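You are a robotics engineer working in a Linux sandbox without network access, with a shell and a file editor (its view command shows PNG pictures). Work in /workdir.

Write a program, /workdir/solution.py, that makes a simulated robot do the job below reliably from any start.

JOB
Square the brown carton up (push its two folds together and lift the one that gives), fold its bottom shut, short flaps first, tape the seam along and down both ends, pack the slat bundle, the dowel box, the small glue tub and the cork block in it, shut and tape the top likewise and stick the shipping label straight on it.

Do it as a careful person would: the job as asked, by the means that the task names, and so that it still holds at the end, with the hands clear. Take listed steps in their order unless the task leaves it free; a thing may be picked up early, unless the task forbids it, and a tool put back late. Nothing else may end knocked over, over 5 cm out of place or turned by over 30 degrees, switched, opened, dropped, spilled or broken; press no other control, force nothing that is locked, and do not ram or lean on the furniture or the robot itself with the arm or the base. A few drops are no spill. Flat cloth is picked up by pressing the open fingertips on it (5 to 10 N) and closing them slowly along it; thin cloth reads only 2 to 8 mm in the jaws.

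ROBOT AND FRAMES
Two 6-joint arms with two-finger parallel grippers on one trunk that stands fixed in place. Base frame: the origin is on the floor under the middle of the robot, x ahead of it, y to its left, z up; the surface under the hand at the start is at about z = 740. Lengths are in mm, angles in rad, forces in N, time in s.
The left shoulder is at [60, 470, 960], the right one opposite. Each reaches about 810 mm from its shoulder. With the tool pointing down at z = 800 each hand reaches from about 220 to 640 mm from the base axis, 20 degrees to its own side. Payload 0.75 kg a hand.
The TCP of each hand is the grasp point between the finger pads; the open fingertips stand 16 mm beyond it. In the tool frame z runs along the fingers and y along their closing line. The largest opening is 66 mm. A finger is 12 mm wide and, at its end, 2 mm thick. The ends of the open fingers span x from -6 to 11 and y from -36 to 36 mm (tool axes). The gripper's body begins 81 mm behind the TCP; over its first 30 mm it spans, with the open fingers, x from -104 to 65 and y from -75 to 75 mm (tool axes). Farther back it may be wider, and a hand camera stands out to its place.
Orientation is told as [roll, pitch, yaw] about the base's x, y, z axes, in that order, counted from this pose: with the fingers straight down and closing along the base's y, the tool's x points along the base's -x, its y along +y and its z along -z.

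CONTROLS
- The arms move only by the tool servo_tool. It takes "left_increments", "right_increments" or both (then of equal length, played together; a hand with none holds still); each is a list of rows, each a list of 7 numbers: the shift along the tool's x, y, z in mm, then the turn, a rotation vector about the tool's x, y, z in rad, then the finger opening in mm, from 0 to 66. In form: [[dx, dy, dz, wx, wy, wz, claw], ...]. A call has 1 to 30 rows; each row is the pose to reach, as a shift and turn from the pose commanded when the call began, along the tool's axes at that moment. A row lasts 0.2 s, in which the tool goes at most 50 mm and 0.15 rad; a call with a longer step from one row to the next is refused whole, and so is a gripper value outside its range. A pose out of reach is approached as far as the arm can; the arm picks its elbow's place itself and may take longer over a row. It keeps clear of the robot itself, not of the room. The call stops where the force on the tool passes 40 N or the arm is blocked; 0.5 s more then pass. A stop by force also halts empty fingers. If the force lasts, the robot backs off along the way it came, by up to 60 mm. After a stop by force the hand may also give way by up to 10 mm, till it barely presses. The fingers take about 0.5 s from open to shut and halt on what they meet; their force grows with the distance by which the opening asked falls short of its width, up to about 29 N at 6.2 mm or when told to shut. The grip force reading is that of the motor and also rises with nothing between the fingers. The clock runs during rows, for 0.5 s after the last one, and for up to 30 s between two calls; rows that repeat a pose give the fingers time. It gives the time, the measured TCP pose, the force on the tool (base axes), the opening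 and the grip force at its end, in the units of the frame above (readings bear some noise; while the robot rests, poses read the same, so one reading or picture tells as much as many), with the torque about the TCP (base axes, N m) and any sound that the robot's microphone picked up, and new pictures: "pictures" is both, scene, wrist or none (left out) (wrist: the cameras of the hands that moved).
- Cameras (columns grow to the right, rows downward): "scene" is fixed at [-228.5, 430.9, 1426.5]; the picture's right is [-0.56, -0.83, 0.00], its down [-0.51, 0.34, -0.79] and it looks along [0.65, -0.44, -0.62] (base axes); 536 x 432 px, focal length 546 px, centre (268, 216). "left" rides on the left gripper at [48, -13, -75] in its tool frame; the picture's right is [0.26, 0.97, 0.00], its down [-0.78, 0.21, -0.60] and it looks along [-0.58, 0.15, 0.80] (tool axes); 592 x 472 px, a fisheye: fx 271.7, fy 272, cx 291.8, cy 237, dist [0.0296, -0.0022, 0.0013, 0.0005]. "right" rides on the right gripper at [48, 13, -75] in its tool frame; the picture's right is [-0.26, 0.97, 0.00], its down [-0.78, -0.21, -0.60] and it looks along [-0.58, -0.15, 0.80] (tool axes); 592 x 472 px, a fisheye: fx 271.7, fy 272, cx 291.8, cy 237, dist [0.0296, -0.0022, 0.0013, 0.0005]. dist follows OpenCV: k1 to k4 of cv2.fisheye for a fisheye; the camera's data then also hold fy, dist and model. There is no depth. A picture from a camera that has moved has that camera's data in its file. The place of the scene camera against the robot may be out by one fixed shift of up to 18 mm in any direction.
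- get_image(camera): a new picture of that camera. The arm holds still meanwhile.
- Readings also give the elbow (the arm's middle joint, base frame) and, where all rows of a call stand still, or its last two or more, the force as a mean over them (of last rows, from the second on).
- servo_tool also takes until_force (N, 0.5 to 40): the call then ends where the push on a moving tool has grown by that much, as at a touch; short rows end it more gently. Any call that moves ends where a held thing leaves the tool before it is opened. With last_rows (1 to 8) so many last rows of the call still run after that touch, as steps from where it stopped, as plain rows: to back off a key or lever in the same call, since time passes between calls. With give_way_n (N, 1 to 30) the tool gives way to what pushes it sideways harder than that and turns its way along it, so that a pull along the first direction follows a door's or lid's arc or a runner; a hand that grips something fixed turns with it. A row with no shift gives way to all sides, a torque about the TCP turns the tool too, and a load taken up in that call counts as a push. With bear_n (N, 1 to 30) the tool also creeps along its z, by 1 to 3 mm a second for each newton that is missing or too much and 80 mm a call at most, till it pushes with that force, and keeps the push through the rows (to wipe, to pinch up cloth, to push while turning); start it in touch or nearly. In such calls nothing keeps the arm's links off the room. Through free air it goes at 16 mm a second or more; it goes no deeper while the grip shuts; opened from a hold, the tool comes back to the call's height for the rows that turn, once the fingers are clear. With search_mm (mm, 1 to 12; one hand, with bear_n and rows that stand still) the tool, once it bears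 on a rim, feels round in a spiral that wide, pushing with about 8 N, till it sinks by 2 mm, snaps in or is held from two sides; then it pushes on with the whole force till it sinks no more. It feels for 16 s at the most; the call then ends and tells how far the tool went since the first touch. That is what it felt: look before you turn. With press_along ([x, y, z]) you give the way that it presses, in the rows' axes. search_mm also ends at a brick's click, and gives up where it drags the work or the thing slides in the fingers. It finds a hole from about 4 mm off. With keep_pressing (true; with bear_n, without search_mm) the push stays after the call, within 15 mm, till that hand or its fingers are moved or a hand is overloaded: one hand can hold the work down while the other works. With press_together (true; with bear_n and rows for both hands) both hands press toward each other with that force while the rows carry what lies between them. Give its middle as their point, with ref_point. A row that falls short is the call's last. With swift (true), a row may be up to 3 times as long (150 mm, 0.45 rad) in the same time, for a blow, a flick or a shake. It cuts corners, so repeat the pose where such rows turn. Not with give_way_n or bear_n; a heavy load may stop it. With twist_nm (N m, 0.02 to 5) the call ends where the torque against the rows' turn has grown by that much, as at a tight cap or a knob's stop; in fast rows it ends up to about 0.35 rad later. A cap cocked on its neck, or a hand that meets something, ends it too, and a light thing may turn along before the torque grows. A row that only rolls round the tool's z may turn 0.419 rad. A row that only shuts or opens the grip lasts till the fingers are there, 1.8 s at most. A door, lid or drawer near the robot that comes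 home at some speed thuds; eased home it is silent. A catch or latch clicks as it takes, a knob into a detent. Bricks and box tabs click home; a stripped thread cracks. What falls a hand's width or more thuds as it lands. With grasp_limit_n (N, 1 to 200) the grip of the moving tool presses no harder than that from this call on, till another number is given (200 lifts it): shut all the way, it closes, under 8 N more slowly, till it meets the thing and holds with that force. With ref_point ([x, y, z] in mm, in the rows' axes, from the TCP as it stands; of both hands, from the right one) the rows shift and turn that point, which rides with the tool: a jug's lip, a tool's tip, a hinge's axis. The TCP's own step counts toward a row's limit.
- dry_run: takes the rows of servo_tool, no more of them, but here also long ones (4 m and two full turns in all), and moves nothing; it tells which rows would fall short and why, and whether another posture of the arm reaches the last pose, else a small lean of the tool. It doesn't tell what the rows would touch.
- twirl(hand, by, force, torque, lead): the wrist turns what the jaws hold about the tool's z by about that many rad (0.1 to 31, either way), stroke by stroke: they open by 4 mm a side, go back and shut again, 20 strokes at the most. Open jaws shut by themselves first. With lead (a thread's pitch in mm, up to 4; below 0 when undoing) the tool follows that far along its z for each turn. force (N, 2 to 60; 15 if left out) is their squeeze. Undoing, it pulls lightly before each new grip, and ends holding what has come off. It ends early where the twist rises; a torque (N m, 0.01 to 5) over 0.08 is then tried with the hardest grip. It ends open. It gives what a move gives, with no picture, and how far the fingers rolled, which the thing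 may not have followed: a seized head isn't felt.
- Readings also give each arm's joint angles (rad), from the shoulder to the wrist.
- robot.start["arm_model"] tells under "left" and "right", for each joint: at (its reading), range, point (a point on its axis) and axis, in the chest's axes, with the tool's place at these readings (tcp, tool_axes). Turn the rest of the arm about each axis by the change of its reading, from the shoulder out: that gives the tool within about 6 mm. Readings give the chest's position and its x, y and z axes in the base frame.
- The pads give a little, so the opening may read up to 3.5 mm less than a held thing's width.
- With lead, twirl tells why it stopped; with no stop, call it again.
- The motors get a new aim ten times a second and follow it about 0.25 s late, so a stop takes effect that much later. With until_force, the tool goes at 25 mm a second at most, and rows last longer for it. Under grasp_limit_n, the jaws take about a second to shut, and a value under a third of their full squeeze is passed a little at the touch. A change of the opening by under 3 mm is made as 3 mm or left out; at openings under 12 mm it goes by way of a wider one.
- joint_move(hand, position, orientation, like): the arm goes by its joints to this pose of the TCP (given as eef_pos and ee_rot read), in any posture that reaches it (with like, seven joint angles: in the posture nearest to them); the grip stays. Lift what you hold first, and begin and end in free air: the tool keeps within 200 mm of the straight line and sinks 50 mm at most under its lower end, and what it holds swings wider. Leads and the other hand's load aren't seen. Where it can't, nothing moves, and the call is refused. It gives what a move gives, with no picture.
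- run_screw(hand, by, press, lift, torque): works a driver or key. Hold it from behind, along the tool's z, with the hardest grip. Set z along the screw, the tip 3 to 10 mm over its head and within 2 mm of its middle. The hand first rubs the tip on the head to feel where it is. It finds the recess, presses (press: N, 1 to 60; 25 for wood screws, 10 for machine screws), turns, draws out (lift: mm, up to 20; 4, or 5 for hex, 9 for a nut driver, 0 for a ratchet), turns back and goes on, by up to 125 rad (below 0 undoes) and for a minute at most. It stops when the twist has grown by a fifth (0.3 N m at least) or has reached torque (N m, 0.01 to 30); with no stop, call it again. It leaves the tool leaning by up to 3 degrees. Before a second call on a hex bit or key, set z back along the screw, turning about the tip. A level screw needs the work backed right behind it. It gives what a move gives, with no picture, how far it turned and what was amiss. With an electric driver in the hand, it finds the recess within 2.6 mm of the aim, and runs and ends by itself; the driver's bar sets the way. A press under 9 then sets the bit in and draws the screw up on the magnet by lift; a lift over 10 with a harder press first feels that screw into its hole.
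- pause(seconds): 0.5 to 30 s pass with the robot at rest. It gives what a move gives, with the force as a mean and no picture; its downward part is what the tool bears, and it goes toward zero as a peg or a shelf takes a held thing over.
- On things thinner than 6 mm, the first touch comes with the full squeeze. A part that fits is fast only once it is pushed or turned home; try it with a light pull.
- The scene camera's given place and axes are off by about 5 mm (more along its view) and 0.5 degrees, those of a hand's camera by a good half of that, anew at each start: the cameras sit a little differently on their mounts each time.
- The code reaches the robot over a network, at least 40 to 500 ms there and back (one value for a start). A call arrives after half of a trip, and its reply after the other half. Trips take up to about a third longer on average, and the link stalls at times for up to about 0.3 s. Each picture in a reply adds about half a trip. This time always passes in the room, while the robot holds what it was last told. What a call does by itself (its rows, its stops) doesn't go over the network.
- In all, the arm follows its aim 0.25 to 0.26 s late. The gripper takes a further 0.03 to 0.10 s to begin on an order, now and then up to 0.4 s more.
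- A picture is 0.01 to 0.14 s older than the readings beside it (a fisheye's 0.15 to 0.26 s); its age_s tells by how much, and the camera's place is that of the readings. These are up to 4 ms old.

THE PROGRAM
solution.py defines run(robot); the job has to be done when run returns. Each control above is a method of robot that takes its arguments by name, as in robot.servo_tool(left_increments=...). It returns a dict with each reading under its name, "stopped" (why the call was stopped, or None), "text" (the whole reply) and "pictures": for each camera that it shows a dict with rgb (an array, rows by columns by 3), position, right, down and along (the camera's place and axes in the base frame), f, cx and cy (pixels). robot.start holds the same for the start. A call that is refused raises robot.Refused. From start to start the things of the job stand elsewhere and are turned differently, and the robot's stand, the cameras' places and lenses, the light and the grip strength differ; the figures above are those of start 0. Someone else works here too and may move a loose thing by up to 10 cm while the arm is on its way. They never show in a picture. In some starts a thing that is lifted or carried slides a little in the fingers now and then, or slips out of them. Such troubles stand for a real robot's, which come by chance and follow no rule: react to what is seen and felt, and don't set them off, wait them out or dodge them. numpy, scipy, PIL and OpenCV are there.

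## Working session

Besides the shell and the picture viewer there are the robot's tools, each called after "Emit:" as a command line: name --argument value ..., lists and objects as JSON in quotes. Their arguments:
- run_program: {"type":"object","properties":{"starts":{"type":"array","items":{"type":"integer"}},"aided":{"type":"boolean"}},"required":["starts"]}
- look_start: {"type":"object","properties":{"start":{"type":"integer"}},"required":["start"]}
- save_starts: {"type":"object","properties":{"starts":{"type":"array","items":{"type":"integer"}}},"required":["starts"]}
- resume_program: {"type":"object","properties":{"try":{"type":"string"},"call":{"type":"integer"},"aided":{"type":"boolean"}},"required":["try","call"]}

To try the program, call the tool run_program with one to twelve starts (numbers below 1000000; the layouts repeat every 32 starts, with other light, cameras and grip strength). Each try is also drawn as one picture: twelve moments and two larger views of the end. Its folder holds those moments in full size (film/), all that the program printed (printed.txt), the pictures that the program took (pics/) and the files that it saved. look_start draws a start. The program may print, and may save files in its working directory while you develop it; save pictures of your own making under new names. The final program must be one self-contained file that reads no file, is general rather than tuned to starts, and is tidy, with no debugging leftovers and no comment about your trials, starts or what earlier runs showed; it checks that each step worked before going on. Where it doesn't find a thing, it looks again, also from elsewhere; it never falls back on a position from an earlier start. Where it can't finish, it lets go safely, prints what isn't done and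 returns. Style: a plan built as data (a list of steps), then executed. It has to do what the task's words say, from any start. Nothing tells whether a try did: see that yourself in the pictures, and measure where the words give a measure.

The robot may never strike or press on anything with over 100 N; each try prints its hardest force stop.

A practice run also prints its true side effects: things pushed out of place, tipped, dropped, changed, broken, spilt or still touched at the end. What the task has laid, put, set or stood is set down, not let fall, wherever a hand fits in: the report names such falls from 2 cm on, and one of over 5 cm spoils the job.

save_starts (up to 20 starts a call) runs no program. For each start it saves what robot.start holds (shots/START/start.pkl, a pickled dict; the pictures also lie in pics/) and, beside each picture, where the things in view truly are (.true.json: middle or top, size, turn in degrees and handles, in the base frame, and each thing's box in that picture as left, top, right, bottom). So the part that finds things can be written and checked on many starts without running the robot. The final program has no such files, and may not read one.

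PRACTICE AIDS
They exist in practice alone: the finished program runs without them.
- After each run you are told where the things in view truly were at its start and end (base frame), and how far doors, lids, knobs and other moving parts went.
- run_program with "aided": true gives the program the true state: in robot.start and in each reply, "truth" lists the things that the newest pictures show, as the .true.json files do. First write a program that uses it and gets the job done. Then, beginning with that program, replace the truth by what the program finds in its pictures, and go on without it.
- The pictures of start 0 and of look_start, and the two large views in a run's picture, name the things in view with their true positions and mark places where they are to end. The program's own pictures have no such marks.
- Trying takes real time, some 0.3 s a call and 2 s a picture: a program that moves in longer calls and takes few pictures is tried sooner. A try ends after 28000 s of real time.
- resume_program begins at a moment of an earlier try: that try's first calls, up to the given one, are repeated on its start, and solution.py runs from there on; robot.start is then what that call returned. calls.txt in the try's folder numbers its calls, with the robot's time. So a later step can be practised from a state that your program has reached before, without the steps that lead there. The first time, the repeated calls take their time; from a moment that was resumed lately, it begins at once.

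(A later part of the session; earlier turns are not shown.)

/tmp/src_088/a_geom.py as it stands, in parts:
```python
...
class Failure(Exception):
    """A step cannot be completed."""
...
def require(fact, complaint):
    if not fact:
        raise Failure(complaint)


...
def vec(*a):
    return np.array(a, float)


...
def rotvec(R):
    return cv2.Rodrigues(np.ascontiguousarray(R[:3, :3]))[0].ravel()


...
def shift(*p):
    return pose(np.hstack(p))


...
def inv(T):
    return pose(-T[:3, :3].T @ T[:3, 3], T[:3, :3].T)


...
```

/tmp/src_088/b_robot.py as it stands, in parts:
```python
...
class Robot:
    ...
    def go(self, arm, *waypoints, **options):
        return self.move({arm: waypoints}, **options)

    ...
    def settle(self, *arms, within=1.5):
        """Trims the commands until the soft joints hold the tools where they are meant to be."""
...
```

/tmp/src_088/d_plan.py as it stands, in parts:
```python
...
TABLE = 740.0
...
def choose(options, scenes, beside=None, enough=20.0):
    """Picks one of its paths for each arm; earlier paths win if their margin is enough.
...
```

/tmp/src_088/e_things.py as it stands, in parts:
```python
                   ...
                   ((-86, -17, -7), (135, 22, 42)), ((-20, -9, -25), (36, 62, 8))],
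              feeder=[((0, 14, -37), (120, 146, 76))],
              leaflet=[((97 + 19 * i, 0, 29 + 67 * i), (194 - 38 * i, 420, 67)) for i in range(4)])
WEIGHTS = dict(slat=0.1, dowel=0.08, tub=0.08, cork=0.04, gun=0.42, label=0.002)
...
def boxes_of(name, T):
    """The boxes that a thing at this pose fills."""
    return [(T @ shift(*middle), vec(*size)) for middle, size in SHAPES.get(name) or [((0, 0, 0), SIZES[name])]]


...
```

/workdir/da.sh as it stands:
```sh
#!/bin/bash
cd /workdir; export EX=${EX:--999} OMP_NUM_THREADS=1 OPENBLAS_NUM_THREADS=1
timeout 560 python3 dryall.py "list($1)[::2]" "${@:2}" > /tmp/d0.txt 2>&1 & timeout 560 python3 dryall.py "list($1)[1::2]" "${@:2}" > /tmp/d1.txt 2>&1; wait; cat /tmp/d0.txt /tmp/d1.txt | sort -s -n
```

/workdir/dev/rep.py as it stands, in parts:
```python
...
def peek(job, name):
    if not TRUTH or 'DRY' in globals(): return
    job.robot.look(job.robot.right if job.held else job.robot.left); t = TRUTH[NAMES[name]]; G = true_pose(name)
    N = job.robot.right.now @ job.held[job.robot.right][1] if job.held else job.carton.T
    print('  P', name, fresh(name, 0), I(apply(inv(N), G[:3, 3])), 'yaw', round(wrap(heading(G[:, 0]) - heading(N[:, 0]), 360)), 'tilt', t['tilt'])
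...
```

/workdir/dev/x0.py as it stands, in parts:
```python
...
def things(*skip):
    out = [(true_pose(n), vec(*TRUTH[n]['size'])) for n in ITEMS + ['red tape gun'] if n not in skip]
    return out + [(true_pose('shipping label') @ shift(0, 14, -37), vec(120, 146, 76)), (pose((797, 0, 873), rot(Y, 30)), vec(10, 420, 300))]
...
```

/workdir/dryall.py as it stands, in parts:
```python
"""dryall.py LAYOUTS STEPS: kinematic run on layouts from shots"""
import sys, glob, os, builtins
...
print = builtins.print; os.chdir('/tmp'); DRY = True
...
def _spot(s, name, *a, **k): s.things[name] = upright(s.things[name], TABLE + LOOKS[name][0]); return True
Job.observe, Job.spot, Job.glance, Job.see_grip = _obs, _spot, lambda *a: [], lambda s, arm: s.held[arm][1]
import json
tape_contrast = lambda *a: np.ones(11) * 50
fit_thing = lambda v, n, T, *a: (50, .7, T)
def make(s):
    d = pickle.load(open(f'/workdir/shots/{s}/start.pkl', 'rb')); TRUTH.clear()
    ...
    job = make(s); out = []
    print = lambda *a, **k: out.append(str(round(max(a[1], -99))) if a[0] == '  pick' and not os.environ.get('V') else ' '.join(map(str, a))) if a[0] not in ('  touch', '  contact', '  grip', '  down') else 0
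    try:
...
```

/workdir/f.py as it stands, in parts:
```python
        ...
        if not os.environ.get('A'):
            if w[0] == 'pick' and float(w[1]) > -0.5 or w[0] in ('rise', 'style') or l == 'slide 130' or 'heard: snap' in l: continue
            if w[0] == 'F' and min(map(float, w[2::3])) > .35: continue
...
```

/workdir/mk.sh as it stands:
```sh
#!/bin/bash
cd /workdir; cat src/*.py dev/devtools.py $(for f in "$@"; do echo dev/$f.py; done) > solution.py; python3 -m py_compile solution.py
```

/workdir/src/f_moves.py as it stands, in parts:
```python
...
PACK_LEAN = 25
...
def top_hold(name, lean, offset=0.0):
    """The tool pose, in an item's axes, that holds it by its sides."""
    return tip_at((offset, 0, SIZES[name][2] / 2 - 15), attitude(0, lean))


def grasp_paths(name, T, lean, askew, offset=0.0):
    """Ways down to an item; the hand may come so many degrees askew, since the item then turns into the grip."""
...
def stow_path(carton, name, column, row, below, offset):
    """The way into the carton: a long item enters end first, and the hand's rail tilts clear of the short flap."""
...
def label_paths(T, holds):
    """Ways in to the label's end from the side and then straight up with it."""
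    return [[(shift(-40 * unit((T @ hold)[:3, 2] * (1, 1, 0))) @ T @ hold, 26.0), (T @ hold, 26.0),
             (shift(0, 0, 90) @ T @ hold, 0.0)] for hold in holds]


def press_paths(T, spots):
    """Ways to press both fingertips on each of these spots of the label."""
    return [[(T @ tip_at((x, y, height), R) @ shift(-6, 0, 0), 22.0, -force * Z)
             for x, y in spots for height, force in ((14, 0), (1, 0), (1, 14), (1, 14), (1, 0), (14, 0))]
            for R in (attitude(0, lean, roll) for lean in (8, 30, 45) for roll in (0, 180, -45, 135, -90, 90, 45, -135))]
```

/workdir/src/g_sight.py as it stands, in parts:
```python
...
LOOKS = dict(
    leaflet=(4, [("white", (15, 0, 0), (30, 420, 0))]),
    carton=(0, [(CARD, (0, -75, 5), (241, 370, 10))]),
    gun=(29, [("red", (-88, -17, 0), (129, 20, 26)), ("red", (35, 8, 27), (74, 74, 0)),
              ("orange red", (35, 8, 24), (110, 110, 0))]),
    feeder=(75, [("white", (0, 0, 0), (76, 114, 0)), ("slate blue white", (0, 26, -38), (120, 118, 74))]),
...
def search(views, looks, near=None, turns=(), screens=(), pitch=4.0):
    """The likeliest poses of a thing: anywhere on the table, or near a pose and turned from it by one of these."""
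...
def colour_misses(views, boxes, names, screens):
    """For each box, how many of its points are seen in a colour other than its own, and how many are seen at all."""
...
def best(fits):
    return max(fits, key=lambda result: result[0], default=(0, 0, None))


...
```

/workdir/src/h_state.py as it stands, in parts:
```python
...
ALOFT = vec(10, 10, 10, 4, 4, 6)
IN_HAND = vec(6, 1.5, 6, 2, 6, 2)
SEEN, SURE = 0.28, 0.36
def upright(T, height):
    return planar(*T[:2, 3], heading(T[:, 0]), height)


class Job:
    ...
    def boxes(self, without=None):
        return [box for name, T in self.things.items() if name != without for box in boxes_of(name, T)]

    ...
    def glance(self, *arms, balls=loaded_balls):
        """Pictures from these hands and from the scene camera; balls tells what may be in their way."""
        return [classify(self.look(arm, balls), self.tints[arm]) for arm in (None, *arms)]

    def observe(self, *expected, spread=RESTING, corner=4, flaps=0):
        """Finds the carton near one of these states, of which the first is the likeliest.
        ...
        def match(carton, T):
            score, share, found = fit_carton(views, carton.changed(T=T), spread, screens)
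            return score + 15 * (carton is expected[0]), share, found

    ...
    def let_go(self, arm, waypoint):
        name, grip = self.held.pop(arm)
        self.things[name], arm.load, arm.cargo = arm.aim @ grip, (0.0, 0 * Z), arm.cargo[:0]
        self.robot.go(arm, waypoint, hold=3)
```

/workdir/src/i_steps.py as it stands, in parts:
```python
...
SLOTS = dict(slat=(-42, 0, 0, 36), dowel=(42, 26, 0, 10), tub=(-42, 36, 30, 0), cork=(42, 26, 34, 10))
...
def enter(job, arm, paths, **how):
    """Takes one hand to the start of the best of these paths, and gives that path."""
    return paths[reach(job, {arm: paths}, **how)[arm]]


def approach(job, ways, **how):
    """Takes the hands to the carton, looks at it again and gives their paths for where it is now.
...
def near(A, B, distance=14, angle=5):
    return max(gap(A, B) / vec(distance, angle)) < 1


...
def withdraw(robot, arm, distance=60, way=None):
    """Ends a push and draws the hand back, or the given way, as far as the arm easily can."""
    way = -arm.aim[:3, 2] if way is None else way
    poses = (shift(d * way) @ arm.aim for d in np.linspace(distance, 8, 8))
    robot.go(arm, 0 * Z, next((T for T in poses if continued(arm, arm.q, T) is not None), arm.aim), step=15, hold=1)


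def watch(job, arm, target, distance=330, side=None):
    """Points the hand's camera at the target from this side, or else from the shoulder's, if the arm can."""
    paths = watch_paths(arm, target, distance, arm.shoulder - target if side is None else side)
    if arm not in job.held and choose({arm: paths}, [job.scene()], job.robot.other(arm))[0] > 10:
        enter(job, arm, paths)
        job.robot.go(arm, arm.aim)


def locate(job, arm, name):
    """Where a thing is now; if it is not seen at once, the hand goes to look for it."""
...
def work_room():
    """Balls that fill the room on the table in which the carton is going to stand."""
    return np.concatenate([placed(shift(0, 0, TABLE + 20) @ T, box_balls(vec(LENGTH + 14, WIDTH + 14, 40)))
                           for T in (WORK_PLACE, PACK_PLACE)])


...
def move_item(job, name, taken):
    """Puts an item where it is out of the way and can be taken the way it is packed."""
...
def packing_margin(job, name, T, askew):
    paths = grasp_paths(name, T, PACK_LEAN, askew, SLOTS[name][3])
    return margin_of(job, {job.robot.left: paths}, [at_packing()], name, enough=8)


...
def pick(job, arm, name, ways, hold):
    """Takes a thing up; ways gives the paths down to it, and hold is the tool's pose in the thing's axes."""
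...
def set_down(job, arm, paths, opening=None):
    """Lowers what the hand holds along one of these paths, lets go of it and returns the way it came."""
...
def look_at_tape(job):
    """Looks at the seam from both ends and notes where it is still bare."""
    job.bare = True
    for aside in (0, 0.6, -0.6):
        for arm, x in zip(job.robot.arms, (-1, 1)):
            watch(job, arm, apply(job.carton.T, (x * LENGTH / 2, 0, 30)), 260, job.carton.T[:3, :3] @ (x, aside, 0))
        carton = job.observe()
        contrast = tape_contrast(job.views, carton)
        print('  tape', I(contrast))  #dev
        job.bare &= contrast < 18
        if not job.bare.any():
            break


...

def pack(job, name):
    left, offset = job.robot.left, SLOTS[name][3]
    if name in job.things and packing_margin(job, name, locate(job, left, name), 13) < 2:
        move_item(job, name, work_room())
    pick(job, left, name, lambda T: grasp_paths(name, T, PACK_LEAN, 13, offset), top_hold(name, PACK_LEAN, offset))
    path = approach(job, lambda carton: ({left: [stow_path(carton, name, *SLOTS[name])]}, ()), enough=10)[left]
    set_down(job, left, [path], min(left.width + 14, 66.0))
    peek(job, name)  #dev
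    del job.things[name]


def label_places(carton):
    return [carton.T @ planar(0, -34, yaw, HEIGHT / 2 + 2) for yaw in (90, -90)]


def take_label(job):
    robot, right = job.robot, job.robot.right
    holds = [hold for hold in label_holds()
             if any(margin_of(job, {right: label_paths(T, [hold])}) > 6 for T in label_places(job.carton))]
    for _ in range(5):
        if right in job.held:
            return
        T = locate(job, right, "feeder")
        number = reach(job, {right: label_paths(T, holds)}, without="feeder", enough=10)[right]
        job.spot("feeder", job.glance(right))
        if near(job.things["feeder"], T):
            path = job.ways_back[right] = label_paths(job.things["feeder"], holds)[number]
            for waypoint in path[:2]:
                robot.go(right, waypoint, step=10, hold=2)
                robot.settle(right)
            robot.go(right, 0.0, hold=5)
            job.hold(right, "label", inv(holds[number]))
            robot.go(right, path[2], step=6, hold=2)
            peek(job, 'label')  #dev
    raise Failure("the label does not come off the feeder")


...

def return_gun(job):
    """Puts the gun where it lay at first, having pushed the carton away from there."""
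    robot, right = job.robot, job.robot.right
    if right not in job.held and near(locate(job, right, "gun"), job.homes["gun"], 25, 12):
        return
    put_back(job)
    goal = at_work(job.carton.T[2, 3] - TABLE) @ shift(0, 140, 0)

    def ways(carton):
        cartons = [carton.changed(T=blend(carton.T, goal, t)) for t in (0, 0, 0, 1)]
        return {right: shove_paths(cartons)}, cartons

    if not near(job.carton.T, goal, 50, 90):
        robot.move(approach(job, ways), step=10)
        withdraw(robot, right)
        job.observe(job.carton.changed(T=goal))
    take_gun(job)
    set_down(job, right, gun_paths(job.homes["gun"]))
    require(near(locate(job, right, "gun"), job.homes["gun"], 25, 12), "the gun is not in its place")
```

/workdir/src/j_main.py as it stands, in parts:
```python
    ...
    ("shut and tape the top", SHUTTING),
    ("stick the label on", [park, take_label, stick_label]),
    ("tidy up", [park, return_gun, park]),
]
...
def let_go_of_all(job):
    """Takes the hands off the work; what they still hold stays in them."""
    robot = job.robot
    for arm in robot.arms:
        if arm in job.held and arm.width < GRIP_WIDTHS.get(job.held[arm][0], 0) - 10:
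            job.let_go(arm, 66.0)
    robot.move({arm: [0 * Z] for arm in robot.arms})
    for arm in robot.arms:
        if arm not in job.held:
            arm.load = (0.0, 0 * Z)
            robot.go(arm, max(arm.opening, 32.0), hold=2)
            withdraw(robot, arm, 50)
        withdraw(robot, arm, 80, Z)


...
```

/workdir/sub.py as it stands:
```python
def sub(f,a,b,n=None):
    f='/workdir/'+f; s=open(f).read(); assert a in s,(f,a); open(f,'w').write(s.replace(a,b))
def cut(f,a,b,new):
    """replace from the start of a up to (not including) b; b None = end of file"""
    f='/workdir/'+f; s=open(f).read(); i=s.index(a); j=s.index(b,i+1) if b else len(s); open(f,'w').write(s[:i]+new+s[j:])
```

```bash
cd /workdir && cat > /tmp/e.py <<'E'
from sub import *
G, H, I, F, M = 'src/g_sight.py', 'src/h_state.py', 'src/i_steps.py', 'src/f_moves.py', 'src/j_main.py'
sub(I, "contrast < 18", "contrast < 24")
sub(I, "    if arm not in job.held and choose(", "    if arm.load[0] < 0.01 and choose(")
cut(I, 'def pack(job', 'def label_places', '''def lies_inside(job, name):
    """Whether the item is seen in the carton, below its rim."""
    views, carton = job.glance(*job.robot.arms), job.carton
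    (height, parts), guesses = LOOKS[name], [job.things[name]]
    for below in (5, 37):
        guesses += search(views, (height + below, parts), carton.T, np.arange(-82.5, 91, 7.5), carton.boxes())
    fits = [fit_thing(views, name, T, STOWED, carton.boxes()) for T in guesses]
    inside = [match for match in fits if (abs((inv(carton.T) @ match[2])[:3, 3]) < (95, 60, 25)).all()]
    print('  in', name, round(best(inside)[1], 2), inside and I((inv(carton.T) @ best(inside)[2])[:3, 3]))  #dev
    return best(inside)[1] > 0.45


def pack(job, name):
    left, offset = job.robot.left, SLOTS[name][3]
    if name in job.things and name in job.homes and lies_inside(job, name):
        del job.things[name]
        return
    if name in job.things and packing_margin(job, name, locate(job, left, name), 13) < 2:
        move_item(job, name, work_room())
    pick(job, left, name, lambda T: grasp_paths(name, T, PACK_LEAN, 13, offset), top_hold(name, PACK_LEAN, offset))
    path = approach(job, lambda carton: ({left: [stow_path(carton, name, *SLOTS[name])]}, ()), enough=10)[left]
    set_down(job, left, [path], min(left.width + 14, 66.0))
    peek(job, name)  #dev
    require(lies_inside(job, name), f"the {name} is not in the carton")
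    del job.things[name]


''')
cut(I, '''            peek(job, 'label')  #dev
    raise''', 'def return_gun', '''            watch(job, right, T[:3, 3], 280)
            wrong, seen = colour_misses(job.glance(right)[1:], boxes_of("label", T), ["white"], ())
            print('  feeder', wrong, seen)  #dev
            if wrong[0] < 0.6 * seen[0]:
                job.let_go(right, 26.0)
    raise Failure("the label does not come off the feeder")


def see_label(job, T):
    """The pose of the label that lies on the carton near T, if it is seen there."""
    views = job.glance(*job.robot.arms, balls=arm_balls)
    guesses = [T, *search(views, (T[2, 3] - TABLE, LOOKS["label"][1]), T, np.arange(-42, 43, 6))]
    _, share, seen = best(fit_thing(views, "label", guess, STOWED) for guess in guesses)
    print('  label', round(share, 2), I((inv(T) @ seen)[:3, 3]), I(np.degrees(rotvec(inv(T) @ seen))))  #dev
    return upright(seen, T[2, 3]) if share > SURE else None


def tack_label(job):
    """Lays the label on straight; the left hand tacks it down before the right one lets go."""
    robot = job.robot
    left, right = robot.arms
    grip = job.held[right][1]

    def ways(carton):
        return {right: [[(T, 0.0) for T, _ in path[::-1]] for place in label_places(carton)
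                        for path in label_paths(shift(0, 0, 6) @ place, [inv(grip)])]}, ()

    watch(job, left, job.carton.T[:3, 3], 380)
    (above, _), (down, _), (out, _) = approach(job, ways)[right]
    place, seen = shift(0, 0, -6) @ down @ grip, None
    for _ in range(3):
        if seen is not None:
            above, down, out = place @ inv(seen) @ (above, down, out)
        robot.go(right, above, down, step=6, hold=2)
        robot.settle(right)
        seen = see_label(job, place)
        if seen is None or near(seen, place, 9, 3):
            break
    right.cargo = right.cargo[:0]
    tack = enter(job, left, press_paths(place, [(0, 25)]))
    robot.go(left, *tack[:4], step=6, hold=2)
    job.let_go(right, (shift(0, 0, 5) @ down, 12.0))
    robot.go(right, shift(0, 0, 5) @ out, step=6)
    robot.go(left, *tack[4:], step=6)


def press_label(job):
    robot, place = job.robot, label_places(job.carton)[1]
    left, right = robot.arms
    watch(job, right, place[:3, 3], 400)
    spots = list(itertools.product((-18, 18), range(-44, 45, 22)))
    robot.go(left, *enter(job, left, press_paths(place, spots)), step=8)
    withdraw(robot, left)
    peek(job, 'label')  #dev
    place = label_places(job.observe())[1]
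    seen = see_label(job, place)
    require(seen is not None and near(seen, place, 25, 8), "the label is not straight on the carton")


''')
sub('src/e_things.py', "              feeder=[((0, 14, -37), (120, 146, 76))],\n", "              feeder=[((0, 14, -37), (120, 146, 76))], label=[((0, 0, 0), (76, 114, 0))],\n")
sub(H, "IN_HAND = ", "STOWED = vec(8, 8, 4, 3, 3, 6)\nIN_HAND = ")
cut(H, "        name, grip = self.held.pop(arm)", None, '''        name, grip = self.held.pop(arm)
        arm.load, arm.cargo = (0.0, 0 * Z), arm.cargo[:0]
        if name != "label":
            self.things[name] = arm.aim @ grip
        self.robot.go(arm, waypoint, hold=3)
        return name
''')
sub(M, '''[park, take_label, stick_label]),
''', '''[park, take_label, tack_label]),
    ("press the label on", [press_label]),
''')
sub(M, '''            job.let_go(arm, 66.0)
''', '''            name = job.let_go(arm, 66.0)
            job.things[name] = upright(job.things[name], TABLE + LOOKS[name][0])
''')
sub('dryall.py', "import json\n", "import json\nsearch = lambda *a: []\ncolour_misses = lambda *a: ([9], [9])\n")
sub('dryall.py', "'  down')", "'  down', '  tape', '  in', '  label', '  feeder')")
E
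./py /tmp/e.py; ./mk.sh rep y1 && time ./da.sh 'range(32)' | sed 's/  */ /g; s/ 20 / /g; s/ 20 / /g; s/slide 130//' | awk '{o=$1; for(i=2;i<=NF;i++) if ($i !~ /^[0-9]+$/ || $i<2) o=o" "$i; print o}' | sed 's/\( |[0-9]*:\)* |/ |/g' | cut -c1-220
```

```text
Traceback (most recent call last):
File "/workdir/dryall.py", line 65, in <module>
for step in steps: step(job)
~~~~^^^^^
File "solution.py", line 2065, in tack_label
File "solution.py", line 2040, in see_label
TypeError: <lambda>() got an unexpected keyword argument 'balls'
Traceback (most recent call last):
File "/workdir/dryall.py", line 65, in <module>
for step in steps: step(job)
~~~~^^^^^
File "solution.py", line 2065, in tack_label
File "solution.py", line 2040, in see_label
TypeError: <lambda>() got an unexpected keyword argument 'balls'
real	0m20.249s
user	0m33.704s
sys	0m0.128s
```

```bash
cd /workdir && sed -i 's/_obs, _spot, lambda \*a: \[\]/_obs, _spot, lambda *a, **k: []/' dryall.py && cat > dc.sh <<'E'
#!/bin/bash
/workdir/da.sh "$@" | sed 's/slide 130//; s/style [0-9]* [0-9]*//g; s/ (array([^)]*), [-0-9]*)//g; s/  */ /g' | awk '{o=$1; for(i=2;i<=NF;i++) if ($i !~ /^[0-9]+$/ || $i<2) o=o" "$i; print o}' | sed 's/\( |[0-9]*:\)* |/ |/g' | cut -c1-220
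E
chmod +x dc.sh
./mk.sh rep y1 && time ./dc.sh 'range(32)'
```

```text
0 |5: 0 0 |12:
1 |1: spot gun 9.1 |5: 0 0 |7: spot tub 8.0 |12:
2 |1: spot slat 8.0 spot gun 10.0 |5: 0 0 |12:
3 |1: spot gun 5.3 |5: 0 0 |12:
4 |1: spot slat 8.0 |5: 0 0 |8: spot cork 8.0 |12:
5 |1: spot slat 8.0 spot gun 2.3 |5: 0 0 |12:
6 |1: spot slat 8.0 spot gun 2.1 |5: 0 0 |12:
7 |1: spot gun 1.5 |5: 0 0 |8: spot cork 8.0 |12:
8 |5: 0 0 |12:
9 |1: spot slat 8.0 spot gun 10.0 |5: 0 0 |12:
10 |1: spot gun 10.0 |5: 0 0 |12:
11 |1: spot slat 8.0 spot gun 9.5 |5: 0 0 |8: spot cork 8.0 |12:
12 |5: spot slat 8.0 0 0 |12:
13 |1: spot slat 7.0 spot gun 10.0 |5: 0 0 |12:
14 |5: 0 0 |8: spot cork 8.0 |12:
15 |1: spot gun 9.7 |5: 0 0 |7: spot tub 8.0 |12:
16 |1: spot dowel 8.0 spot gun 10.0 |5: 0 0 |12:
17 |1: spot gun 10.0 |5: 0 0 |12:
18 |1: spot slat 8.0 spot gun 8.5 |5: 0 0 |12:
19 |1: spot tub 8.0 |5: 0 0 |12:
20 |5: 0 0 |12:
21 |1: spot slat 2.5 |5: 0 0 |12:
22 |1: spot tub 8.0 spot gun 0.8 |5: 0 0 |12:
23 |1: spot tub 8.0 |5: 0 0 |12:
24 |1: spot gun 10.0 |5: spot slat 8.0 0 0 |12:
25 |5: 0 0 |12:
26 |1: spot cork 8.0 |5: 0 0 |12:
27 |1: spot gun 10.0 |5: spot slat 8.0 0 0 |12:
28 |5: 0 0 |12:
29 |1: spot dowel 5.8 |5: 0 0 |12:
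30 |1: spot gun 10.0 |5: 0 0 |7: spot tub 8.0 |12:
31 |1: spot gun 10.0 |5: 0 0 |12:
real	4m52.715s
user	9m27.492s
sys	0m0.246s
```

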